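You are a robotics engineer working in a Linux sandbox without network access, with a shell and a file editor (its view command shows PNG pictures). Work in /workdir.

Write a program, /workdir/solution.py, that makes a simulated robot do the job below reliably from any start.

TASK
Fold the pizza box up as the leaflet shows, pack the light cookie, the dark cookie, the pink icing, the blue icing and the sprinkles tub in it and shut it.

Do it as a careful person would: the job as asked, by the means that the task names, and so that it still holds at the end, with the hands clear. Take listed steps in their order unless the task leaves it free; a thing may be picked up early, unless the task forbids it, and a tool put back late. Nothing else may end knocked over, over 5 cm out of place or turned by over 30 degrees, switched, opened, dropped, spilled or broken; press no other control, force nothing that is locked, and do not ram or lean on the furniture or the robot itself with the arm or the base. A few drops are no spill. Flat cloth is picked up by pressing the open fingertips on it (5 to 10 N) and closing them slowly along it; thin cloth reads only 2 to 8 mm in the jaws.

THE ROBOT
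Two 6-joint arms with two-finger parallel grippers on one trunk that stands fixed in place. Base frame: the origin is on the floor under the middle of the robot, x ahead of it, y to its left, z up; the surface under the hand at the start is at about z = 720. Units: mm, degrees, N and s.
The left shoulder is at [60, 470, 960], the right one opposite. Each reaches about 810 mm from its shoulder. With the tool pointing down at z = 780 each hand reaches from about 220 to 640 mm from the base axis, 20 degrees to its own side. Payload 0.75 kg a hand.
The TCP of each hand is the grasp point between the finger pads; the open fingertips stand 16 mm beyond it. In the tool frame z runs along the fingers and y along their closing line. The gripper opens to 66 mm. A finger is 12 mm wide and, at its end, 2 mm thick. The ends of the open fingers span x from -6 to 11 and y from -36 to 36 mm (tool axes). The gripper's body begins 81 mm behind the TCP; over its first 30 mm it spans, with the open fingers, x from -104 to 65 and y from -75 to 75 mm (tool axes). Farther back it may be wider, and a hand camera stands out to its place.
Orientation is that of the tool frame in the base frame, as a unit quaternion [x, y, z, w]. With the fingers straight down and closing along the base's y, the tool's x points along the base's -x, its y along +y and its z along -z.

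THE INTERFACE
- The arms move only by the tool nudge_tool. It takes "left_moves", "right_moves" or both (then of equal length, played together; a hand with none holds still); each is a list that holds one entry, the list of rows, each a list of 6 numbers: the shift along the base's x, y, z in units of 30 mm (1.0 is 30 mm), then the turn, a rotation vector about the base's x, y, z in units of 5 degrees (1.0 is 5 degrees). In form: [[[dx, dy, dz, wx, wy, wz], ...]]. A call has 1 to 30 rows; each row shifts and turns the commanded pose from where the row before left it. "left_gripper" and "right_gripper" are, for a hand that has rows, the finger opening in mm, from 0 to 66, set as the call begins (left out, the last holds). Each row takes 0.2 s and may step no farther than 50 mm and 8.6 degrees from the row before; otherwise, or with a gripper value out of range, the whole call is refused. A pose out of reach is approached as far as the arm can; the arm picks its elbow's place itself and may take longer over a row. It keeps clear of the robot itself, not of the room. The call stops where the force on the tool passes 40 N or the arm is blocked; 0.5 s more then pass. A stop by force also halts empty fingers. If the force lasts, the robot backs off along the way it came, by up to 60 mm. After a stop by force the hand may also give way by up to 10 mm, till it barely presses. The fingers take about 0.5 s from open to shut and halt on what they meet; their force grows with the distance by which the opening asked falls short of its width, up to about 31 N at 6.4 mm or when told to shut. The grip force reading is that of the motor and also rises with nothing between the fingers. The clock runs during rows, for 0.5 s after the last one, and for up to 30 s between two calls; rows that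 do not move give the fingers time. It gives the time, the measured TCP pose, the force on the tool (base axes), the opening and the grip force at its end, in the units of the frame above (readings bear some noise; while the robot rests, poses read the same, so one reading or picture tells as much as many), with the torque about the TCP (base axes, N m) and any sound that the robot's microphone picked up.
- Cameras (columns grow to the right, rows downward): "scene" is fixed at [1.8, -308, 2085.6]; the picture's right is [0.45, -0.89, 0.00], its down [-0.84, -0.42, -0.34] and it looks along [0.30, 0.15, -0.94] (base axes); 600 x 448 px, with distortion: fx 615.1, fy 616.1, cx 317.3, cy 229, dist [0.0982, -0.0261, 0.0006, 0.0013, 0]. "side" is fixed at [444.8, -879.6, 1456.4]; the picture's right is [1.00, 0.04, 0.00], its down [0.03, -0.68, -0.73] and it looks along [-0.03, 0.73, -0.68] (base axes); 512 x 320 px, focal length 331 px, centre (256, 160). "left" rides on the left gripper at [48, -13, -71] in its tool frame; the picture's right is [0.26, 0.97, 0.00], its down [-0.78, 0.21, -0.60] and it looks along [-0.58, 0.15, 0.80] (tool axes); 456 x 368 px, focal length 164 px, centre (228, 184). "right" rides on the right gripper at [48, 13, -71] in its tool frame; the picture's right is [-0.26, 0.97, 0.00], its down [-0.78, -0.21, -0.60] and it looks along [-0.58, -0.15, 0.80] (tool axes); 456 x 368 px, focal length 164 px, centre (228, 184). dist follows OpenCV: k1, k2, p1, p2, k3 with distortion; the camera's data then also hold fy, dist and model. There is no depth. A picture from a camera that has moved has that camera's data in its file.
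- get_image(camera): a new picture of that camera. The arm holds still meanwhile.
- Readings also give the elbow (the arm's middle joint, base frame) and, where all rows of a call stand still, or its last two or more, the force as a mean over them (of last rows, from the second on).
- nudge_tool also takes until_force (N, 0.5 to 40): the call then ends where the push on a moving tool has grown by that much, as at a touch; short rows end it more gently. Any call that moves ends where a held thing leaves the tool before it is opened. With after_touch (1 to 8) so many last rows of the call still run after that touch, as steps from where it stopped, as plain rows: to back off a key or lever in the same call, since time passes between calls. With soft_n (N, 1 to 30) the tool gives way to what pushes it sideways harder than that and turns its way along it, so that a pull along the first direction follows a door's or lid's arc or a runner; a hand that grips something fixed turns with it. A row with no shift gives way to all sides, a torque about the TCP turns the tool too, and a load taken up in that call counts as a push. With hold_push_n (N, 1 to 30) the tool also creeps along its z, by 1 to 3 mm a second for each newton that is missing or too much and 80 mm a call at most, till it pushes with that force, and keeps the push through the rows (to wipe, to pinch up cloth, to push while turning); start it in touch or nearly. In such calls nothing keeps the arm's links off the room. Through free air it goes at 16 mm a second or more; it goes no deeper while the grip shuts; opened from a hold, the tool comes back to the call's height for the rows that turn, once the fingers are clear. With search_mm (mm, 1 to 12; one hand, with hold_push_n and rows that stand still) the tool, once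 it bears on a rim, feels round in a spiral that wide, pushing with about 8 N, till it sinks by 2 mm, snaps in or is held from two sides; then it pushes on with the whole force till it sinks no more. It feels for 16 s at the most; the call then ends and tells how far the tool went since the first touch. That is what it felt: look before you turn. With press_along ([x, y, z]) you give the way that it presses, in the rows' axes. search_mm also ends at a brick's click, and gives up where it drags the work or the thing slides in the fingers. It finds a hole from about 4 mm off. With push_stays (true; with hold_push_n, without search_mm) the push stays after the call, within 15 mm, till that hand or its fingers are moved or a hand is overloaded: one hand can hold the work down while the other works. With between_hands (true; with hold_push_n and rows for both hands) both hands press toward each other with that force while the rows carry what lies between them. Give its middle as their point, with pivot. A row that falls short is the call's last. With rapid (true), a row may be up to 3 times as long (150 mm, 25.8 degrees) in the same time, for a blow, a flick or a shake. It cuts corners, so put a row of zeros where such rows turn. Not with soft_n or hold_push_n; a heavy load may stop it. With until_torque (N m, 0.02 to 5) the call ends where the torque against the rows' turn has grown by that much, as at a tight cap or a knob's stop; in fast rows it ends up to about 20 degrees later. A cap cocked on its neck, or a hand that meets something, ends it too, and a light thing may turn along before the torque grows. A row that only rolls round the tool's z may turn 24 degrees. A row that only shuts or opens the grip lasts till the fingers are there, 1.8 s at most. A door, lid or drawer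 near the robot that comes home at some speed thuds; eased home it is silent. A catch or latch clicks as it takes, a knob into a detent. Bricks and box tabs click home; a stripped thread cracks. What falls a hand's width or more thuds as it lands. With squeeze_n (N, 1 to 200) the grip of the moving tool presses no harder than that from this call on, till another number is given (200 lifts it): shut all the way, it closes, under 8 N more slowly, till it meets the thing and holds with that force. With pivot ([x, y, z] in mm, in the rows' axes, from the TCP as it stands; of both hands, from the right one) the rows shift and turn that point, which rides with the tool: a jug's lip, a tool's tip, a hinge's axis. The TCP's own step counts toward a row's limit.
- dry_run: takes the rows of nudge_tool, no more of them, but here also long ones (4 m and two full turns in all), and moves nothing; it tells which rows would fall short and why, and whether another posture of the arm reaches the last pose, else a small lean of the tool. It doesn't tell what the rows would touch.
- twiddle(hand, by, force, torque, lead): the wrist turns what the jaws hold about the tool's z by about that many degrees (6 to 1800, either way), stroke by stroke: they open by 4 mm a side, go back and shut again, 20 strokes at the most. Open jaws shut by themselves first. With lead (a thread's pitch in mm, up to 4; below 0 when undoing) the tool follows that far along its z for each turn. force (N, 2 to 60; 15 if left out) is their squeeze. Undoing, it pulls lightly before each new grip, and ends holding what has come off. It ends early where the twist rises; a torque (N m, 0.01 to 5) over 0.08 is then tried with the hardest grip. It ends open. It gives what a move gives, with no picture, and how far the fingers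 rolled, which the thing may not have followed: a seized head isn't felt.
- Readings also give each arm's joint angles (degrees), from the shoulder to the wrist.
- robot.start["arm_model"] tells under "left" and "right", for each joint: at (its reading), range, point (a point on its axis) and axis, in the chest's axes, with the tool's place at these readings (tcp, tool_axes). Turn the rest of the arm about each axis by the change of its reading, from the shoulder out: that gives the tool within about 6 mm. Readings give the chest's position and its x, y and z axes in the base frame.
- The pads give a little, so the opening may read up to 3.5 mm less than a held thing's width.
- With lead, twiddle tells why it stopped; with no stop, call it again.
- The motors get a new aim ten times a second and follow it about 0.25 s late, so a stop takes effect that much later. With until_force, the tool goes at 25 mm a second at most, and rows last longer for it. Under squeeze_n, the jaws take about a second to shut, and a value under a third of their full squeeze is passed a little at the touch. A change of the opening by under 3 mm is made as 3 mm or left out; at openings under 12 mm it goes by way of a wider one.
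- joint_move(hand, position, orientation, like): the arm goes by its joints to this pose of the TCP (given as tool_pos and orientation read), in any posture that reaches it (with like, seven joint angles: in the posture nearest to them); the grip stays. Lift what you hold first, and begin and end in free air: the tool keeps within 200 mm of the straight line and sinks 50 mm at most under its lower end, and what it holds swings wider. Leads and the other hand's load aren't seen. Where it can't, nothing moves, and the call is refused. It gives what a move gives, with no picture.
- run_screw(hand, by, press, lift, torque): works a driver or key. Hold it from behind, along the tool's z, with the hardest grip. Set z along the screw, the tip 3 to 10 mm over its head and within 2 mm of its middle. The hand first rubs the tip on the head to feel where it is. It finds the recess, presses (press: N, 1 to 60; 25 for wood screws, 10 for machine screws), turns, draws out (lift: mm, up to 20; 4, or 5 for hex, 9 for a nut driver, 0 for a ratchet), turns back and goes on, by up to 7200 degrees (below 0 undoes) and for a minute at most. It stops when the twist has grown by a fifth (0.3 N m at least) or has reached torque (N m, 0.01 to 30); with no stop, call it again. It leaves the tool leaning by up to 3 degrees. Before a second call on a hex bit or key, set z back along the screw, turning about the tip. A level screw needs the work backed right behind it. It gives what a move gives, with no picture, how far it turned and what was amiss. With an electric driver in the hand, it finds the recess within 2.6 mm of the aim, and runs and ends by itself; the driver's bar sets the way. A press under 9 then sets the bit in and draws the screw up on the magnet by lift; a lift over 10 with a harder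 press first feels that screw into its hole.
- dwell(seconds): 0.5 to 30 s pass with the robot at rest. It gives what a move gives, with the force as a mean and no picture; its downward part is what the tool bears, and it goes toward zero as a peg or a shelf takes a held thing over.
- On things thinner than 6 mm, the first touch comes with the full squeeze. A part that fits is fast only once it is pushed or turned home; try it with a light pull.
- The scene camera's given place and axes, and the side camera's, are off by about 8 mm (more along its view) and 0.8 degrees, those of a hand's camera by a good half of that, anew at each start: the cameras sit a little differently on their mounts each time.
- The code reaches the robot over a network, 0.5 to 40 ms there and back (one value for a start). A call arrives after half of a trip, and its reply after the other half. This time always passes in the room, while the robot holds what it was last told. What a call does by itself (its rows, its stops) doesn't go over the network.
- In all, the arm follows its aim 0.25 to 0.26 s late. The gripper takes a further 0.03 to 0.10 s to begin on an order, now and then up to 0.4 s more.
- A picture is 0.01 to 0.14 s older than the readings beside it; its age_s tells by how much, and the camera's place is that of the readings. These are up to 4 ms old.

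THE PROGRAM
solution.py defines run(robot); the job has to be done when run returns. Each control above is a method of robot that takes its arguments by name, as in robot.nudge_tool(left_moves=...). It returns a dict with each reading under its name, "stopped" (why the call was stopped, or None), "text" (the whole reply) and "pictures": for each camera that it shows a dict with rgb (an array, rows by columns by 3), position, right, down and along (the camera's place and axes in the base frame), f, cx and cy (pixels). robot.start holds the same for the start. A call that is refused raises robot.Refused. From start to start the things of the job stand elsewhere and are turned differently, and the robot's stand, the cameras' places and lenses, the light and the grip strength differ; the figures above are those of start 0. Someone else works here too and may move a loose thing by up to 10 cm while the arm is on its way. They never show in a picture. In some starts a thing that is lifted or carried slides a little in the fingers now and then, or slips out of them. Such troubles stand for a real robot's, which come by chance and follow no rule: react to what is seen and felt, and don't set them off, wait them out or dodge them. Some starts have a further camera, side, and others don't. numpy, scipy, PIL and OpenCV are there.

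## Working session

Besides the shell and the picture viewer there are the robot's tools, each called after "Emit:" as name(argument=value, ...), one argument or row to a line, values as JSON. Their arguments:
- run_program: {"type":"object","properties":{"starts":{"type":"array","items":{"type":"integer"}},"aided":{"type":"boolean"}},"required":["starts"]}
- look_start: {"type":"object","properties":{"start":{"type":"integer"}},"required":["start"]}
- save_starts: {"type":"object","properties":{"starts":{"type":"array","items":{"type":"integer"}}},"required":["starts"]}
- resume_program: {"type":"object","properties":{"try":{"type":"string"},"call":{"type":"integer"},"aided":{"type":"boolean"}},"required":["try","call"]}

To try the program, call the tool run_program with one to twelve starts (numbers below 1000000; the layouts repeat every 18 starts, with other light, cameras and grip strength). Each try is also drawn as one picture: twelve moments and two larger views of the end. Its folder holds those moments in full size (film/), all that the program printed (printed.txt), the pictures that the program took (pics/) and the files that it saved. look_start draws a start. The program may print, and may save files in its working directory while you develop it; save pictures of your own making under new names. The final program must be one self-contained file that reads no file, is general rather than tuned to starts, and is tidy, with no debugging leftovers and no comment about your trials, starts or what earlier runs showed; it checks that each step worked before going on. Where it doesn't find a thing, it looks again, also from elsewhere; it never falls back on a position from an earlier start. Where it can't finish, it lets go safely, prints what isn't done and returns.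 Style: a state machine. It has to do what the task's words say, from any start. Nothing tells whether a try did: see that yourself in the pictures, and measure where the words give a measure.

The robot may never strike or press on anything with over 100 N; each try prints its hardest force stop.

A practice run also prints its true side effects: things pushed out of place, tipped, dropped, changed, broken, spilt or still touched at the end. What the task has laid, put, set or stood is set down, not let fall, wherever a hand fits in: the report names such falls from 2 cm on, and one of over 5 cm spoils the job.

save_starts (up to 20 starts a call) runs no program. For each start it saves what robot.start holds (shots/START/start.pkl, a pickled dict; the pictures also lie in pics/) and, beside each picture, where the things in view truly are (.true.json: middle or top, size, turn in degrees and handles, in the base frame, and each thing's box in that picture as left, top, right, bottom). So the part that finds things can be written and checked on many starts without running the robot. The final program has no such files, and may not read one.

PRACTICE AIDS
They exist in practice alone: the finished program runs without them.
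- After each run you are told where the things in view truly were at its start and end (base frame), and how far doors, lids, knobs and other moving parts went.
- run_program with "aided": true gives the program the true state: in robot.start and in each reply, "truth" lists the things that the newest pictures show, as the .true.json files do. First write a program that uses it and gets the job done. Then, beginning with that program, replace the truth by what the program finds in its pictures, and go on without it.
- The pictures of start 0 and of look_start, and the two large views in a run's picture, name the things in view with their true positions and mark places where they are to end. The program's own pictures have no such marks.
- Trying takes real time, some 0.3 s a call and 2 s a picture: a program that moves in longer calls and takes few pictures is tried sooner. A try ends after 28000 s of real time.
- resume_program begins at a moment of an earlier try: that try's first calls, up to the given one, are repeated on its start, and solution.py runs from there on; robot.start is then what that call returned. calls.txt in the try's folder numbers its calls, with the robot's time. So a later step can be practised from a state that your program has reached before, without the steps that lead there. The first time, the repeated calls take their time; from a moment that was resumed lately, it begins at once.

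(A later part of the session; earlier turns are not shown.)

```bash
cd /workdir && ls -la . src dev tmp | head -150 && wc -l src/*.py
```

```text
.:
total 72
drwxr-xr-x  9 agent agent  4096 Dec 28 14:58 .
drwxr-xr-x 22 root  root   4096 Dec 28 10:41 ..
drwxr-xr-x  2 agent agent  4096 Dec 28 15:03 dev
drwxr-xr-x  2 agent agent  4096 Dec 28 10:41 pics
drwxr-xr-x 62 agent agent  4096 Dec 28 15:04 runs
drwxr-xr-x 20 agent agent  4096 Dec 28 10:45 shots
-rw-r--r--  1 agent agent 33342 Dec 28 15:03 solution.py
drwxr-xr-x  2 agent agent  4096 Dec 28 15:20 src
drwxr-xr-x  3 agent agent  4096 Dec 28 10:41 start0
drwxr-xr-x  2 agent agent  4096 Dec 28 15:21 tmp

dev:
total 128
drwxr-xr-x 2 agent agent  4096 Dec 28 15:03 .
drwxr-xr-x 9 agent agent  4096 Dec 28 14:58 ..
-rw-r--r-- 1 agent agent  7480 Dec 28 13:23 arm0.py
-rw-r--r-- 1 agent agent  1608 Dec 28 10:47 base0.py
-rw-r--r-- 1 agent agent  3521 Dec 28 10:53 base1.py
-rw-r--r-- 1 agent agent   744 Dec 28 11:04 base2.py
-rwxr-xr-x 1 agent agent   152 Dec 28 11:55 c.sh
-rw-r--r-- 1 agent agent   768 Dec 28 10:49 cam0.py
-rw-r--r-- 1 agent agent  1644 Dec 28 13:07 dbg.py
-rw-r--r-- 1 agent agent   936 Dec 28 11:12 e1.py
-rw-r--r-- 1 agent agent  1653 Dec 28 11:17 e2.py
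-rw-r--r-- 1 agent agent  1617 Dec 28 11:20 e3.py
-rw-r--r-- 1 agent agent  1082 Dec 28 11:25 e4.py
-rw-r--r-- 1 agent agent   860 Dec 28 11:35 e5.py
-rw-r--r-- 1 agent agent   105 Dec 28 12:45 e6.py
-rw-r--r-- 1 agent agent   445 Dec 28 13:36 e7.py
-rw-r--r-- 1 agent agent  3445 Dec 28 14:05 e8.py
-rw-r--r-- 1 agent agent  2438 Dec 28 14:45 e9.py
-rw-r--r-- 1 agent agent  3179 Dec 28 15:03 f1.py
-rw-r--r-- 1 agent agent  4847 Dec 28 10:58 fit0.py
-rw-r--r-- 1 agent agent  1393 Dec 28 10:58 kin0.py
-rwxr-xr-x 1 agent agent    89 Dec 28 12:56 mk.sh
-rw-r--r-- 1 agent agent   646 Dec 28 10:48 mont.py
-rwxr-xr-x 1 agent agent   149 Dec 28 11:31 p.sh
-rw-r--r-- 1 agent agent 14864 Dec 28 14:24 prim0.py
-rwxr-xr-x 1 agent agent   168 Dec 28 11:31 v.sh
-rw-r--r-- 1 agent agent   700 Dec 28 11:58 z.py

src:
total 72
drwxr-xr-x 2 agent agent  4096 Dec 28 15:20 .
drwxr-xr-x 9 agent agent  4096 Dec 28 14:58 ..
-rw-r--r-- 1 agent agent  1783 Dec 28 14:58 a_geometry.py
-rw-r--r-- 1 agent agent  9901 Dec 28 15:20 b_arm.py
-rw-r--r-- 1 agent agent  7695 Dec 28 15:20 c_card.py
-rw-r--r-- 1 agent agent 14644 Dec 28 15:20 d_vision.py
-rw-r--r-- 1 agent agent  5371 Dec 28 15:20 e_bench.py
-rw-r--r-- 1 agent agent 14689 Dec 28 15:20 f_folding.py

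tmp:
total 18440
drwxr-xr-x 2 agent agent    4096 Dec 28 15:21 .
drwxr-xr-x 9 agent agent    4096 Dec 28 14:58 ..
-rw-r--r-- 1 agent agent  300186 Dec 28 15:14 a.png
-rw-r--r-- 1 agent agent 1626346 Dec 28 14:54 all.pkl
-rw-r--r-- 1 agent agent  556543 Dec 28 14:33 b.png
-rw-r--r-- 1 agent agent   50907 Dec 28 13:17 body.pkl
-rw-r--r-- 1 agent agent     710 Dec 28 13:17 body.py
-rw-r--r-- 1 agent agent     907 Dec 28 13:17 body2.py
-rw-r--r-- 1 agent agent     833 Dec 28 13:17 body3.py
-rw-r--r-- 1 agent agent  113730 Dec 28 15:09 cal.pkl
-rw-r--r-- 1 agent agent  801302 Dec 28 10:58 f0.png
-rw-r--r-- 1 agent agent  549392 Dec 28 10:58 f105.png
-rw-r--r-- 1 agent agent  765416 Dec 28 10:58 f14.png
-rw-r--r-- 1 agent agent  777876 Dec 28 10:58 f21.png
-rw-r--r-- 1 agent agent  870625 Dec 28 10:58 f28.png
-rw-r--r-- 1 agent agent  814470 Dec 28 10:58 f35.png
-rw-r--r-- 1 agent agent  780761 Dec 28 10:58 f7.png
-rw-r--r-- 1 agent agent  572480 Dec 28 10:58 f84.png
-rw-r--r-- 1 agent agent  602355 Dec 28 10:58 f91.png
-rw-r--r-- 1 agent agent  609045 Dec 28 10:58 f98.png
-rw-r--r-- 1 agent agent     797 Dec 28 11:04 j.py
-rw-r--r-- 1 agent agent     849 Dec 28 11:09 j2.py
-rw-r--r-- 1 agent agent    1831 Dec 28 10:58 k.py
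-rw-r--r-- 1 agent agent     649 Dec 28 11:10 lay.py
-rw-r--r-- 1 agent agent     829 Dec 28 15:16 lay2.py
-rw-r--r-- 1 agent agent   59904 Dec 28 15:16 layouts.pkl
-rw-r--r-- 1 agent agent   19297 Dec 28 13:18 lib.py
-rw-r--r-- 1 agent agent     277 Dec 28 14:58 lib2.py
-rw-r--r-- 1 agent agent    1075 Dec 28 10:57 p.py
-rw-r--r-- 1 agent agent    1486 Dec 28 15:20 place.py
-rw-r--r-- 1 agent agent   14567 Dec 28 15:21 place_back.pkl
-rw-r--r-- 1 agent agent   14517 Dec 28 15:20 place_ears.pkl
-rw-r--r-- 1 agent agent   13327 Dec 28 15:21 place_far.pkl
-rw-r--r-- 1 agent agent   14027 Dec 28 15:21 place_flap.pkl
-rw-r--r-- 1 agent agent   13927 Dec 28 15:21 place_front.pkl
-rw-r--r-- 1 agent agent   14237 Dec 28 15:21 place_near.pkl
-rw-r--r-- 1 agent agent   14567 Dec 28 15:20 place_sides.pkl
-rw-r--r-- 1 agent agent 1911072 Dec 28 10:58 pnp.pkl
-rw-r--r-- 1 agent agent     723 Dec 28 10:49 r.py
-rw-r--r-- 1 agent agent    1605 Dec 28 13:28 reach.py
-rw-r--r-- 1 agent agent    3644 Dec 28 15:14 rg.pkl
-rw-r--r-- 1 agent agent 3340202 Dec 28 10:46 scenes0.png
-rw-r--r-- 1 agent agent 3496142 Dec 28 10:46 scenes1.png
-rw-r--r-- 1 agent agent     529 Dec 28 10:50 t.py
-rw-r--r-- 1 agent agent     580 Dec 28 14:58 t1.py
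-rw-r--r-- 1 agent agent     904 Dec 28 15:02 t2.py
-rw-r--r-- 1 agent agent    1258 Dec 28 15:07 t3.py
-rw-r--r-- 1 agent agent    1045 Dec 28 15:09 t4.py
-rw-r--r-- 1 agent agent    2783 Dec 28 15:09 t5.py
-rw-r--r-- 1 agent agent    1429 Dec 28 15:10 t6.py
-rw-r--r-- 1 agent agent    1429 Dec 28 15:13 t7.py
-rw-r--r-- 1 agent agent    1245 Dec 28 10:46 tab.py
-rw-r--r-- 1 agent agent     825 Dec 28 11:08 top.py
-rw-r--r-- 1 agent agent     956 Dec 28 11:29 top2.py
-rw-r--r-- 1 agent agent    1310 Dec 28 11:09 z.py
   66 src/a_geometry.py
  214 src/b_arm.py
  166 src/c_card.py
  271 src/d_vision.py
  114 src/e_bench.py
  328 src/f_folding.py
 1159 total
```

```bash
cd /workdir && cat src/a_geometry.py src/b_arm.py
```

```text
"""Fold a pizza box from its flat blank, pack five things from the tray into it and shut it.

The robot first calibrates its arms and cameras on the flat blank. From then on a hinged model of
the card is fitted to the pictures after every action, and a state machine picks the next action
from what it sees. Units are mm, degrees, N and s.
"""
import cv2
import numpy as np
from scipy.spatial.transform import Rotation


# ---------------------------------------------------------------------------------------- geometry

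X, Y, Z = np.eye(3)
TABLE = 720.
DOWN = np.diag([-1., 1., -1.])


class Trouble(Exception):
    """An action went otherwise than planned."""


def vec(*values):
    return np.array(values, float)


def unit(v):
    return v / np.linalg.norm(v, axis=-1, keepdims=True)


def cos_sin(angle):
    return np.cos(np.radians(angle)), np.sin(np.radians(angle))


def turn(v):
    """The rotation matrix of a rotation vector."""
    return cv2.Rodrigues(np.radians(v))[0]


def turn_of(R):
    """The rotation vector of a rotation matrix."""
    return np.degrees(Rotation.from_matrix(R).as_rotvec())


def tool_axes(closing, pointing):
    """The orientation of a hand whose fingers point and close along these directions."""
    z = unit(pointing)
    y = unit(closing - z * (closing @ z))
    return np.c_[np.cross(y, z), y, z]


def slide(direction):
    """The twist of a shift by one millimetre."""
    return np.r_[direction, 0, 0, 0]


def spin(axis, point):
    """The twist of a turn by one degree about an axis through a point."""
    return np.radians(np.r_[np.cross(point, axis), axis])


def freedoms(R, point):
    """The six twists along and about the axes of a frame."""
    return [slide(axis) for axis in R.T] + [spin(axis, point) for axis in R.T]


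# ---------------------------------------------------------------------------------------- the arms
# A pose is (the point between the fingertips, the tool's axes). An arm's fault is the errors of its
# six joints' zeros, then the shift and the turn of its foot.

SHOULDER = {'left': vec(60, 470, 960), 'right': vec(60, -470, 960)}
JOINT_SIGN = {'left': vec(-1, 1, 1, -1, 1, -1), 'right': np.ones(6)}
UPPER_ARM, FOREARM, HAND = vec(59.62, 0, 299.98), 300., 199.8
TIP = vec(4, 0, 16)
FAULTLESS = np.zeros(12)
FLANGE = np.array([[0, 0, 1], [0, 1, 0], [-1, 0, 0.]])
LOWEST, HIGHEST = vec(-170, -100, 5, -170, 12, -172), vec(170, 67, 170, 170, 123, 172)
HULL = vec((0, 33, 0, 20), (0, -33, 0, 20), (-4, 70, -106, 22), (-4, -70, -106, 22), (-94, 0, -111, 35),
           (51, 0, -101, 32), (-4, 0, -146, 45), (-4, 0, -216, 40))     # balls round the hand: x, y, z, radius
SAG = vec(0, .15, .13, .45, .45, 0)                 # degrees per N m of gravity
GIVE = vec(.35, .1, .11, .35, .5, 2.)               # degrees per N m of push
FRICTION = vec(.18, .45, .55, .22, .3, .25)         # degrees by which a moving joint trails


def links(hand, q, fault=FAULTLESS):
    """The pose at these joint readings, a point on each joint's axis, and the axes."""
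    q, shoulder = q + fault[:6], SHOULDER[hand] + fault[6:9]
    waist = turn(fault[9:]) @ turn(q[0] * Z)
    upper = waist @ turn(q[1] * Y)
    fore = upper @ turn((q[2] - 90) * Y)
    rolled = fore @ turn(q[3] * X)
    flange = rolled @ turn(q[4] * Y) @ turn(q[5] * X)
    elbow = shoulder + upper @ UPPER_ARM
    wrist = elbow + FOREARM * fore[:, 0]
    R = flange @ FLANGE
    return ((wrist + R @ (TIP + HAND * Z), R), np.array([shoulder] * 2 + [elbow] + [wrist] * 3),
            np.array([waist[:, 2], upper[:, 1], fore[:, 1], fore[:, 0], rolled[:, 1], flange[:, 0]]))


def joints_for(hand, pose, fault):
    """The joint readings that give a pose, or None where it is out of reach."""
    foot = turn(fault[9:]).T
    R = foot @ pose[1]
    wrist = foot @ (pose[0] - SHOULDER[hand] - fault[6:9]) - R @ (TIP + HAND * Z)
    out, span, upper = np.hypot(*wrist[:2]), np.linalg.norm(wrist), np.linalg.norm(UPPER_ARM)
    if not 100 < span < upper + FOREARM:
        return None
    rise = np.arctan2(wrist[2], out) + np.arccos((upper ** 2 + span ** 2 - FOREARM ** 2) / (2 * upper * span))
    waist, shoulder, pitch = np.degrees([np.arctan2(wrist[1], wrist[0]), np.arctan2(UPPER_ARM[2], UPPER_ARM[0]) - rise,
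                                         np.arctan2(upper * np.sin(rise) - wrist[2], out - upper * np.cos(rise))])
    M = (turn(waist * Z) @ turn(pitch * Y)).T @ R @ FLANGE.T
    bends = np.arctan2(M[1, 0], -M[2, 0]), np.arccos(np.clip(M[0, 0], -1, 1)), np.arctan2(M[0, 1], M[0, 2])
    return vec(waist, shoulder, pitch + 90 - shoulder, *np.degrees(bends)) - fault[:6]


def weight_torques(hand, q):
    """What the arm's own weight puts on each joint, in N m."""
    (_, R), points, axes = links(hand, q)
    shoulder, elbow, wrist = points[1:4]
    masses = ((.8, .3 * shoulder + .7 * elbow), (.8, .65 * elbow + .35 * wrist), (.32, .15 * elbow + .85 * wrist),
              (.41, wrist + 50 * R[:, 2]), (.45, wrist + 110 * R[:, 2] - 12 * R[:, 0]))
    torques = np.zeros(6)
    for last, (mass, centre) in enumerate(masses, 2):
        torques[:last] += (np.cross(centre - points[:last], -9.81e-3 * mass * Z) * axes[:last]).sum(1)
    return torques


def hull(pose):
    """The middles of the balls that enclose the hand."""
    return pose[0] + HULL[:, :3] @ pose[1].T


def shifted(pose, shift):
    return pose[0] + shift, pose[1]


def drawn_back(pose, distance):
    """The pose moved back along the fingers."""
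    return shifted(pose, -distance * pose[1][:, 2])


class Arm:
    """Moves one hand, making up for its joints' zero errors, their sag and their friction."""

    def __init__(self, robot, hand, fault):
        self.robot, self.hand, self.fault, self.reading = robot, hand, fault, robot.start
        self.longer, self.clicks = 0., 0
        self.resume()

    def resume(self):
        """Takes the arm's measured posture as its aim."""
        self.q, self.way, self.trim, self.push = self.joints, np.zeros(6), np.zeros(6), np.zeros(3)
        self.command = links(self.hand, self.q)[0]

    @property
    def joints(self):
        return np.delete(self.reading[self.hand + '_joint angles'], 2) * JOINT_SIGN[self.hand]

    @property
    def gap(self):
        return self.reading[self.hand + '_finger_gap']

    @property
    def pose(self):
        return self.pose_at(self.joints)

    @property
    def aim(self):
        return self.pose_at(self.q)

    def pose_at(self, q):
        return drawn_back(links(self.hand, q, self.fault)[0], -self.longer)

    def joints_at(self, pose):
        return joints_for(self.hand, drawn_back(pose, self.longer), self.fault)

    def margin(self, pose):
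        """How far a pose is from the joints' limits and from the robot's frame; below 0 it can't be had."""
        q = self.joints_at(pose)
        if q is None:
            return -99.
        x, y, z = hull(pose).T
        beam = np.hypot(np.maximum(x - 150, 0), np.maximum(z - 833, 0)) - 30
        pedestal = np.hypot(x - 60, y - SHOULDER[self.hand][1]) - 110
        trunk = np.hypot(np.maximum(x - 120, 0), np.maximum(abs(y) - 80, 0)) - 30
        return min((q - LOWEST).min(), (HIGHEST - q).min(), (np.array([beam, pedestal, trunk]) - HULL[:, 3]).min() / 2)

    def easiest(self, plan, styles):
        """The style for which the arm best reaches all the poses of plan(*style), and those poses."""
        plans = [plan(*style) for style in styles]
        margins = [min(22, *map(self.margin, poses)) for poses in plans]
        if max(margins) < -3:
            raise Trouble(f'the {self.hand} hand finds no way to reach the work')
        return styles[np.argmax(margins)], plans[np.argmax(margins)]

    def solve(self, pose):
        if self.margin(pose) < -3:
            raise Trouble(f'the {self.hand} hand cannot reach {pose[0].round()}')
        return self.joints_at(pose)

    def feed(self):
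        """The joint angles to ask for so that the arm comes to rest at its aim, with its push."""
        (tip, _), points, axes = links(self.hand, self.q)
        weight = weight_torques(self.hand, self.q)
        friction = FRICTION + vec(0, .085 * abs(weight[1]), 0, 0, 0, 0)
        push = np.cross(axes, tip - points) @ self.push / 1000
        return self.q - SAG * weight + friction * self.way + GIVE * push + self.trim

    def note(self, reading):
        self.reading = reading
        self.clicks += sum(line.count('click') for line in reading['text'].splitlines() if line.startswith('heard'))
        if reading['stopped']:
            self.resume()
            raise Trouble(f'the {self.hand} hand was stopped')

    def jump(self, pose):
        """Goes through free air by the joints."""
        q = self.solve(pose)
        self.q, self.way, self.trim, self.push = q, np.sign(q - self.joints), np.zeros(6), np.zeros(3)
        asked = self.feed()
        tip, R = self.command = links(self.hand, asked)[0]
        self.note(self.robot.joint_move(
            hand=self.hand, position=(tip - R @ TIP).tolist(), orientation=Rotation.from_matrix(R).as_quat().tolist(),
            like=np.insert(asked * JOINT_SIGN[self.hand], 2, 0).tolist()))

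    def rows(self):
        """The rows that lead from the last command to the present aim."""
        (tip, R), (last_tip, last_R) = links(self.hand, self.feed())[0], self.command
        shift, swing = tip - last_tip - (R - last_R) @ TIP, turn_of(R @ last_R.T)
        count = int(max(np.linalg.norm(shift) / 49, np.linalg.norm(swing) / 8.5)) + 1
        self.command = tip, R
        return [(np.r_[shift / 30, swing / 5] / count).tolist()] * count

    def send(self, rows, gap=None, squeeze=200):
        grip = {} if gap is None else {self.hand + '_gripper': float(gap), 'squeeze_n': squeeze}
        for k in range(0, len(rows), 30):
            self.note(self.robot.nudge_tool(**{self.hand + '_moves': [rows[k:k + 30]]}, **grip))

    def follow(self, poses, push=None, gap=None):
        """Goes through the poses, while its push (N, a vector) changes evenly to the one given."""
        postures = [self.solve(pose) for pose in poses]
        pushes = np.linspace(self.push, self.push if push is None else push, len(poses) + 1)[1:]
        rows = []
        for q, self.push in zip(postures, pushes):
            self.q, self.way = q, np.clip(self.way + (q - self.q) / .05, -1, 1)
            rows += self.rows()
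        self.send(rows, gap)

    def line(self, pose, step=25, swing=6, **more):
        """Goes straight to a pose and slows down at the end."""
        tip, R = self.aim
        shift, rotation = pose[0] - tip, turn_of(pose[1] @ R.T)
        count = int(max(np.linalg.norm(shift) / step, np.linalg.norm(rotation) / swing)) + 1
        shares = np.r_[1:count, count - .35, count - .08, count] / count if count > 1 else [1]
        self.follow([(tip + share * shift, turn(share * rotation) @ R) for share in shares], **more)

    def shift(self, shift, **more):
        self.line(shifted(self.aim, shift), **more)

    def press(self, push):
        self.follow([self.aim], push)

    def grip(self, gap, rows=2, squeeze=200):
        self.send([[0.] * 6] * rows, gap, squeeze)

    def hold(self, seconds):
        self.note(self.robot.dwell(seconds=seconds))

    def settle(self):
        """Works off what the joints still lack of their aim."""
        for _ in range(3):
            miss = self.q - self.joints
            off = abs(miss) > .12 * vec(1, 1, 1, 2, 2, 4)
            if not off.any():
                return
            self.trim += np.where(off & (np.sign(miss) == np.sign(self.way)), .8 * miss, 0)
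            self.way = np.where(off, np.sign(miss), self.way)
            self.send(self.rows())
```

```bash
cd /workdir && cat src/c_card.py src/d_vision.py
```

```text
# ---------------------------------------------------------------------------------------- the card

NEAR, FAR = 1, -1       # the box's two sides, along its x axis
BACK, FRONT = 1, -1     # its two ends, along its y axis
HALF_THICKNESS = 1.5
WALL, RIDGE, LID = 48.2, 6.6, 182.3
HALF_WIDTH, HALF_LENGTH, LID_HALF_WIDTH = 91.5, 96.5, 86.6


def blank_parts():
    """name: (parent, point on the crease, direction away from the parent, outline) on the flat blank."""
    def whole(*half):
        return list(half) + [(-x, y) for x, y in half[::-1]]

    def handed(side, *outline):
        return [(side * x, y) for x, y in outline][::side]

    parts = {
        'base': (None, (0, 0), (0, 0), whole((91.5, -96.5), (91.5, 96.5))),
        'front': ('base', (0, -96.5), (0, -1), whole((91.5, -144.7), (91.5, -96.5))),
        'ridge': ('front', (0, -144.7), (0, -1), whole((88, -151.3), (91.5, -144.7))),
        'inner': ('ridge', (0, -151.3), (0, -1),
                  whole((33, -199), (33, -202), (66, -202), (66, -199), (86, -199), (88, -151.3))),
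        'back': ('base', (0, 96.5), (0, 1), whole((91.5, 96.5), (91.5, 144.7))),
        'lid': ('back', (0, 144.7), (0, 1), whole((86.6, 144.7), (86.6, 327))),
        'flap': ('lid', (0, 327), (0, 1), whole((80, 327), (68, 368))),
    }
    for side in (NEAR, FAR):
        parts['side', side] = ('base', (side * 91.5, 0), (side, 0),
                               handed(side, (91.5, -93.3), (139.5, -93.3), (139.5, 93.3), (91.5, 93.3)))
        parts['ear', side, FRONT] = (('side', side), (0, -93.3), (0, -1),
                                     handed(side, (94.5, -93.3), (94.5, -155), (126, -155), (137, -137), (137, -93.3)))
        parts['ear', side, BACK] = (('side', side), (0, 93.3), (0, 1),
                                    handed(side, (137, 93.3), (137, 131), (126, 149), (94.5, 149), (94.5, 93.3)))
        parts['wing', side] = ('lid', (side * 86.6, 0), (side, 0),
                               handed(side, (86.6, 149), (100, 158), (113, 173), (125, 195), (125, 306), (86.6, 320)))
    return parts


class Blank:
    """The flat blank: its parts, a map of them, and points along their cut edges and creases."""
    CORNER = vec(-150, -215)

    def __init__(self):
        parts = blank_parts()
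        self.names = list(parts)
        self.parent = [self.names.index(p[0] or 'base') for p in parts.values()]
        self.crease = np.array([(*p[1], 0) for p in parts.values()], float)
        self.axis = np.cross([(*p[2], 0) for p in parts.values()], Z)
        self.carries = np.eye(len(parts), dtype=bool)
        for k in range(len(parts) - 1, 0, -1):
            self.carries[self.parent[k]] |= self.carries[k]
        self.map = np.full((600, 300), -1, np.int16)
        for k, (*_, outline) in enumerate(parts.values()):
            cv2.fillPoly(self.map, [np.round(outline - self.CORNER).astype(np.int32)], k)
        marks = []
        for k, (*_, outline) in enumerate(parts.values()):
            for a, b in zip(np.array(outline), np.roll(outline, -1, 0)):
                length, along = np.linalg.norm(b - a), unit(b - a)
                out = vec(along[1], -along[0])
                for s in np.linspace(3, length - 3, int(length / 5.5)) if length > 11 else ():
                    beside = self.part_at(a + s * along + 1.8 * out)
                    if beside < 0 or (k and beside == self.parent[k]):
                        marks.append((*(a + s * along), 0, *along, 0, k, beside >= 0))
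        marks = np.array(marks)
        self.point, self.along = marks[:, :3], marks[:, 3:6]
        self.part, self.fold = marks[:, 6].astype(int), marks[:, 7] > 0

    def part_at(self, points):
        cell = np.clip(np.round(points - self.CORNER), 0, (299, 599)).astype(int)
        return self.map[cell[..., 1], cell[..., 0]]


BLANK = Blank()


class Crease:
    """A crease: a point on it, the way its part points when flat, and the way that it folds."""

    def __init__(self, origin, out, up):
        self.origin, self.out, self.up, self.axis = origin, out, up, np.cross(out, up)

    def ray(self, angle):
        cos, sin = cos_sin(angle)
        return cos * self.out + sin * self.up

    def at(self, out, up, angle=0):
        """A point that turns with the part: so far along it, and so far off its inner face."""
        return self.origin + out * self.ray(angle) + up * self.ray(angle + 90)

    def hand(self, tip, lean, tilt=0, flip=1):
        """A pose closing across the crease: leaning about it, tilted along it, and either way round."""
        return tip, turn(tilt * self.ray(lean)) @ tool_axes(flip * self.ray(lean), -self.ray(lean + 90))


class Box:
    """Where the card lies (x, y, yaw) and how far each of its creases is folded."""

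    def __init__(self, values):
        self.values = np.array(values, float)
        self.middle, self.yaw = vec(*self.values[:2], TABLE), self.values[2]
        self.axes = turn(self.yaw * Z)
        R, origin = [self.axes], [self.middle + HALF_THICKNESS * Z]
        for parent, crease, axis, angle in zip(BLANK.parent[1:], BLANK.crease[1:], BLANK.axis[1:], self.values[3:]):
            R.append(R[parent] @ turn(angle * axis))
            origin.append(origin[parent] + (R[parent] - R[-1]) @ crease)
        self.R, self.origin = np.array(R), np.array(origin)

    @property
    def slope(self):
        """How steeply the back wall and the lid rise together."""
        return self['back'] + self['lid'] * LID / (LID + WALL)

    @staticmethod
    def flat(x, y, yaw):
        return Box(np.r_[x, y, yaw, np.zeros(len(BLANK.names) - 1)])

    @staticmethod
    def index(name):
        return BLANK.names.index(name) + 2

    def __getitem__(self, name):
        return self.values[self.index(name)]

    def with_angles(self, angles):
        values = self.values.copy()
        for name, angle in angles.items():
            values[self.index(name)] = angle
        return Box(values)

    def sloped(self, slope):
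        return self.with_angles({'back': slope, 'lid': 0})

    def placed(self, x, y, yaw):
        return Box(np.r_[x, y, yaw, self.values[3:]])

    def at(self, *point):
        """A point given in the box's frame, whose origin is on the table under the base's middle."""
        return self.middle + self.axes @ vec(*point)

    def crease(self, name, along=0):
        """A part's crease, with its origin at this place along it (as on the flat blank)."""
        k = BLANK.names.index(name)
        R, origin = self.R[BLANK.parent[k]], self.origin[BLANK.parent[k]]
        return Crease(origin + R @ (BLANK.crease[k] + along * abs(BLANK.axis[k])), R @ np.cross(Z, BLANK.axis[k]), R[:, 2])

    def points(self):
        """Points along all of its edges."""
        return self.origin[BLANK.part] + np.einsum('nij,nj->ni', self.R[BLANK.part], BLANK.point)

    def twists(self):
        """How the card moves with each of the values."""
        creases = [spin(R @ axis, origin + R @ crease)
                   for R, origin, axis, crease in zip(self.R, self.origin, BLANK.axis, BLANK.crease)]
        return np.array([slide(X), slide(Y), spin(Z, self.middle)] + creases[1:])

    def hides(self, points, eye):
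        """Which of the points some part of the card hides from the eye."""
        near = (points[None] - self.origin[:, None]) @ self.R
        far = (eye - self.origin)[:, None] @ self.R
        crosses = (near[..., 2] * far[..., 2] < 0) & (abs(near[..., 2]) > 2)
        share = near[..., 2:] / np.where(crosses[..., None], near[..., 2:] - far[..., 2:], 1)
        hit = BLANK.part_at((near + share * (far - near))[..., :2])
        return (crosses & (hit == np.arange(len(self.R))[:, None])).any(0)


# ---------------------------------------------------------------------------------------- seeing the card

STEADY = vec(.5, .5, .5, .12, .12, .12)     # how far a hand camera strays from its calibration


class Rig:
    """The arms' faults and the errors of the cameras' mounts (a shift and a turn each), as one vector."""
    FAULT = {'left': slice(0, 12), 'right': slice(12, 24)}
    MOUNT = {'left': slice(24, 30), 'right': slice(30, 36), 'scene': slice(36, 42), 'side': slice(42, 48)}
    DOUBT = vec(*(2, 2, 2, 4, 2.5, 3.5, 5, 5, 3, .4, .4, 0) * 2, *(6, 6, 8, .5, .5, .5) * 2, *(8, 8, 15, .8, .8, .8) * 2)

    def __init__(self, start):
        self.values, self.nominal = np.zeros(len(self.DOUBT)), {}
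        for camera, picture in start['pictures'].items():
            eye = vec(*picture['position'])
            R = Rotation.from_matrix(np.c_[picture['right'], picture['down'], picture['along']]).as_matrix()
            if camera in SHOULDER:
                tool = Rotation.from_quat(start[camera + '_orientation']).as_matrix()
                eye, R = (eye - start[camera + '_tool_pos']) @ tool - TIP, tool.T @ R
            self.nominal[camera] = eye, R

    def camera_pose(self, camera, joints):
        """The camera's place and axes, and how it moves with each of the values."""
        eye, R = self.nominal[camera]
        twists = np.zeros((len(self.values), 6))
        if camera in SHOULDER:
            (tip, tool), points, axes = links(camera, joints, self.values[self.FAULT[camera]])
            eye, R = tip + tool @ eye, tool @ R
            twists[self.FAULT[camera]] = [*map(spin, axes, points), *freedoms(np.eye(3), points[0])]
        error = self.values[self.MOUNT[camera]]
        eye, R = eye + R @ error[:3], R @ turn(error[3:])
        twists[self.MOUNT[camera]] = freedoms(R, eye)
        return eye, R, twists


class View:
    """A picture, prepared for finding edges, and the pose of the camera that took it."""

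    def __init__(self, rig, camera, picture, joints=None):
        self.rig, self.camera, self.joints, self.slack = rig, camera, joints, np.zeros(6)
        self.rgb = np.ascontiguousarray(picture['rgb'])
        self.focal = vec(picture['f'], picture.get('fy', picture['f']))
        self.centre = vec(picture['cx'], picture['cy']) - .5
        self.distortion = vec(*picture.get('dist', (0,) * 5))
        brightest = self.rgb.max(2)
        dark = (brightest < .36 * np.percentile(brightest, 92)).astype(np.uint8)
        robot = cv2.dilate(cv2.erode(dark, np.ones((7, 7))), np.ones((15, 15)))
        self.clear = (1 - robot).astype(np.float32)
        self.clear[:3] = self.clear[-3:] = self.clear[:, :3] = self.clear[:, -3:] = 0
        self.level = np.log(cv2.GaussianBlur(self.rgb[..., 1:].mean(2, dtype=np.float32), (0, 0), .7) + 20)
        self.faint = .025 + 2.5 * np.median(abs(self.level[2:] - self.level[:-2])[robot[1:-1] == 0])
        self.place()

    def place(self):
        """Sets the camera's pose from the rig and this view's own slack."""
        eye, R, self.twists = self.rig.camera_pose(self.camera, self.joints)
        self.eye, self.R = eye + R @ self.slack[:3], R @ turn(self.slack[3:])

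    def project(self, points):
        local = (points - self.eye) @ self.R
        x, y = np.moveaxis(np.clip(local[..., :2] / np.maximum(local[..., 2:], 1), -1.6, 1.6), -1, 0)
        k1, k2, p1, p2, k3 = self.distortion
        r2 = x * x + y * y
        gain = 1 + r2 * (k1 + r2 * (k2 + r2 * k3))
        bent = (x * gain + 2 * p1 * x * y + p2 * (r2 + 2 * x * x), y * gain + p1 * (r2 + 2 * y * y) + 2 * p2 * x * y)
        return np.stack(bent, -1) * self.focal + self.centre

    @staticmethod
    def read(image, pixels):
        """The image's values at rows of pixels."""
        if not pixels.size:
            return np.zeros(pixels.shape[:2])
        return cv2.remap(image, pixels.astype(np.float32), None, cv2.INTER_LINEAR, borderMode=cv2.BORDER_CONSTANT)

    def strength(self, response):
        """From 0 for no edge to 1 for a plain one."""
        response = np.maximum(response, 0) ** 2
        return response / (response + self.faint ** 2)

    def edge_maps(self, spread):
        """For each of eight directions, where an edge across it is within so many pixels."""
        down, right = np.gradient(2 * self.level)
        disc = cv2.getStructuringElement(cv2.MORPH_ELLIPSE, (2 * spread + 1,) * 2)
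        maps = []
        for c, s in zip(*cos_sin(np.arange(8) * 22.5)):
            across = abs(c * right + s * down) - abs(c * down - s * right)
            near = cv2.dilate((self.strength(across) * self.clear).astype(np.float32), disc)
            maps.append((cv2.GaussianBlur(near, (0, 0), spread / 2) - cv2.GaussianBlur(near, (0, 0), 4 * spread)) * self.clear)
        return np.array(maps)


class Edges:
    """The card's edges that a view would show: cut edges, as steps or dark strips, and outer folds."""

    def __init__(self, box, view, chosen=slice(None), masked=True):
        part, fold = BLANK.part[chosen], BLANK.fold[chosen]
        R = box.R[part]
        point = box.points()[chosen]
        along, face = np.einsum('nij,nj->ni', R, BLANK.along[chosen]), R[:, :, 2]
        other = box.R[np.take(BLANK.parent, part), :, 2]
        sight = unit(view.eye - point)
        out = np.cross(along, face)
        facing = (sight * face).sum(1)
        strip = ~fold & ((sight * out).sum(1) > 0)
        convex = (np.minimum(facing, (sight * other).sum(1)) < -.05) & (box.values[part + 2] > 40)
        seen_face = face * np.sign(facing)[:, None]
        point += HALF_THICKNESS * np.where(fold[:, None], -unit(face + other + 1e-6), seen_face * ~strip[:, None])
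        pixel, *nudged = view.project(point + np.r_[[0 * along], [along, out, seen_face]])
        tangent, outward, upward = nudged - pixel
        normal = unit(tangent[:, ::-1] * (1, -1) + 1e-9)
        normal *= np.where((normal * outward).sum(1) < 0, -1, 1)[:, None]
        width = 2 * HALF_THICKNESS * abs((normal * upward).sum(1)) * strip
        weight = np.minimum(np.linalg.norm(tangent, axis=1) / .4, 1) * np.where(fold, .5 * convex, 1)
        keep = (weight > 0) & ((point - view.eye) @ view.R[:, 2] > 30) & ~box.hides(point, view.eye)
        if masked:
            keep &= view.read(view.clear, pixel[:, None])[:, 0] > .99
        self.view, self.part, self.point, self.weight = view, part[keep], point[keep], weight[keep]
        self.pixel, self.normal, self.width = pixel[keep], normal[keep], width[keep]
        self.bright = (~fold & (strip | (seen_face[:, 2] > .8)))[keep]

    def response(self, offsets):
        """How plainly each edge shows at these distances across it."""
        half = self.width[:, None] / 2

        def level(shift):
            return self.view.read(self.view.level, self.pixel[:, None] + self.normal[:, None] * (offsets + shift)[..., None])

        inside, outside = level(-half - 1), level(half + 1)
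        step = inside - level(-half + 1)
        step = np.where(self.bright[:, None], step, abs(step))
        line = np.minimum(inside, outside) - level(0 * half)
        return np.where(half > .25, np.maximum(.6 * step, 1.5 * line), step)

    def support(self):
        """How much the picture speaks for these edges, less what chance would give."""
        return self.weight @ (self.view.strength(self.response(vec(-.6, 0, .6)).max(1)) - .4)

    def match(self, reach):
        """For each edge: its miss in pixels, a weight, and how its pixel moves with a twist of the card."""
        offsets = np.arange(-reach - .5, reach + .6, .5)
        response = self.response(offsets)
        liking = np.sqrt(np.maximum(response, 0)) * self.view.strength(response) * np.exp(-.5 * (offsets / reach) ** 2)
        liking[:, 1:-1] *= (response[:, 1:-1] >= response[:, :-2]) & (response[:, 1:-1] >= response[:, 2:])
        best = liking[:, 1:-1].argmax(1) + 1
        before, peak, after = (response[np.arange(len(best)), best + k] for k in (-1, 0, 1))
        miss = offsets[best] + .25 * np.clip((after - before) / np.maximum(2 * peak - before - after, 1e-6), -1, 1)
        weight = self.weight * self.view.strength(peak) * (liking[np.arange(len(best)), best] > 0)
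        pull = np.einsum('kni,ni->nk', self.view.project(self.point + np.eye(3)[:, None]) - self.pixel, self.normal)
        return miss, weight, np.c_[pull, np.cross(self.point, pull)]

    def search(self, maps, pixels):
        """The coarse support for each of many placings, given as the pixels where the edges would be."""
        direction = np.round(np.degrees(np.arctan2(self.normal[:, 1], self.normal[:, 0])) / 22.5).astype(int) % 8
        cell = np.clip(np.round(pixels), 0, vec(*maps.shape[:0:-1]) - 1).astype(int)
        return maps[direction, cell[..., 1], cell[..., 0]] @ self.weight


def grid(*axes):
    return np.stack(np.meshgrid(*axes), -1).reshape(-1, len(axes))


def locate(box, view, reach, swing):
    """The card as it is folded, at the place within reach (mm) and swing (degrees) where the view shows it."""
    for spread, step in ((3, 9), (1, 3)):
        maps = view.edge_maps(spread)
        shifts = grid(*[np.arange(-reach, reach + 1, step)] * 2, [0])
        found = []
        for yaw in box.yaw + np.arange(-swing, swing + .1, step / 4):
            edges = Edges(box.placed(*box.values[:2], yaw), view, slice(0, None, 3), masked=False)
            score = edges.search(maps, view.project(edges.point + shifts[:, None]))
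            found.append((score.max(), *(box.middle + shifts[score.argmax()])[:2], yaw))
        box, reach, swing = box.placed(*max(found)[1:]), 15, 4.5
    return box


def fit(box, views, reaches, doubt=0., rig_doubt=0., slack_doubt=None, guess=None):
    """Fits the card's values, the rig and each view's slack to the edges, each as far as its doubt allows."""
    rig, size = views[0].rig, len(box.values)
    guess = box.values if guess is None else guess
    slack = [STEADY * (view.camera in SHOULDER) if slack_doubt is None else slack_doubt for view in views]
    scale = np.r_[doubt + np.zeros(size), rig_doubt + np.zeros(len(rig.values)), np.ravel(slack)]
    first = size + len(rig.values)
    for reach in reaches:
        rows, misses, weights = [], [], []
        for k, view in enumerate(views):
            edges = Edges(box, view)
            miss, weight, pull = edges.match(reach)
            row = np.zeros((len(miss), len(scale)))
            row[:, :size] = pull @ box.twists().T * BLANK.carries[np.r_[0, 0, :size - 2]].T[edges.part]
            row[:, size:first] = -pull @ view.twists.T
            row[:, first + 6 * k:first + 6 * k + 6] = -pull @ np.transpose(freedoms(view.R, view.eye))
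            rows.append(row * scale), misses.append(miss), weights.append(weight)
        J, miss, weight = map(np.concatenate, (rows, misses, weights))
        state = np.r_[box.values - guess, rig.values, np.ravel([view.slack for view in views])]
        state = state / np.where(scale > 0, scale, np.inf)
        step, stiffness = np.zeros(len(scale)), np.ones(len(scale))
        for spread in np.geomspace(reach / 2, max(reach / 6, .5), 5):
            trust = weight / (1 + ((miss - J @ step) / spread) ** 2) / (2 * spread) ** 2
            step = np.linalg.solve(J.T @ (J * trust[:, None]) + np.diag(stiffness), J.T @ (trust * miss) - stiffness * state)
            strain = ((state + step)[first:].reshape(-1, 6) ** 2).mean(1)
            stiffness[first:] = np.repeat(1 / (1 + strain / 4), 6)
        step *= scale
        box = Box(box.values + step[:size])
        rig.values += step[size:first]
        for view, change in zip(views, step[first:].reshape(-1, 6)):
            view.slack += change
            view.place()
    return box


def agreement(box, views):
    """The share of the card's visible edges that the views bear out."""
    edges = [Edges(box, view) for view in views]
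    return .4 + sum(e.support() for e in edges) / max(sum(e.weight.sum() for e in edges), 20)


def register(box, view):
    """Gives a hand camera's view the slack that brings the card's edges onto those in its picture."""
    edges, maps = Edges(box, view, slice(0, None, 2), masked=False), view.edge_maps(3)
    swings = grid(np.arange(-13, 13.1, 1.3), np.arange(-13, 13.1, 1.3), np.arange(-8, 8.1, 2))
    turned = view.R @ Rotation.from_rotvec(np.radians(-swings)).as_matrix() @ view.R.T
    found = []
    for closer in np.arange(-30, 31, 10):
        shift = closer * unit(edges.point.mean(0) - view.eye)
        score = edges.search(maps, view.project(view.eye + (edges.point - view.eye - shift) @ turned.transpose(0, 2, 1)))
        found.append((score.max(), *(shift @ view.R), *swings[score.argmax()]))
    view.slack += max(found)[1:]
    view.place()
    fit(box, [view], (8, 6, 4, 3, 2, 2), slack_doubt=vec(30, 30, 30, 6, 6, 6))


def calibrate(box, views):
    """Fits the rig to many views of the flat blank; gives the blank and the views that agree."""
    for view in views:
        if view.camera in SHOULDER:
            register(box, view)
    sure = [view for view in views if agreement(box, [view]) > .6]
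    doubt = np.r_[50, 50, 5, np.zeros(len(box.values) - 3)]
    box = fit(box, sure or views, (3, 3, 3, 2), doubt, Rig.DOUBT)
    for view in views:
        view.slack[:] = 0
        view.place()
    box = fit(box, views, (5, 3, 2, 1.5), doubt, Rig.DOUBT)
    return box, [view for view in views if agreement(box, [view]) > .6]


def support(box, views, chosen=slice(None)):
    return sum(Edges(box, view, chosen).support() for view in views)


def scan(box, views, name, expected):
    """The card with this crease at the angle that the views show; it takes evidence to leave the expected one."""
    chosen = BLANK.carries[BLANK.names.index(name)][BLANK.part] | (BLANK.part == 0)
    angles = np.r_[box[name], np.arange(-6, 125, 3.)]
    scores = [support(box.with_angles({name: angle}), views, chosen) - min(abs(angle - expected) / 4, 6) for angle in angles]
    return box.with_angles({name: angles[np.argmax(scores)]})


def track(expected, views, names):
    """The card as the views show it, of which the first is the scene's. The named creases may be anywhere."""
    doubt = np.r_[30, 30, 10, np.full(len(BLANK.names) - 1, 2.)]
    doubt[[Box.index(name) for name in names]] = 8
    boxes = [expected, locate(expected, views[0], 135, 36)]
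    box = max((fit(box, views, (5, 3, 2), doubt * (doubt > 8)) for box in boxes), key=lambda box: support(box, views))
    for _ in range(2):
        for name in names:
            box = scan(box, views, name, expected[name])
        box = fit(box, views, (3, 2, 1.5), doubt)
    return box
```

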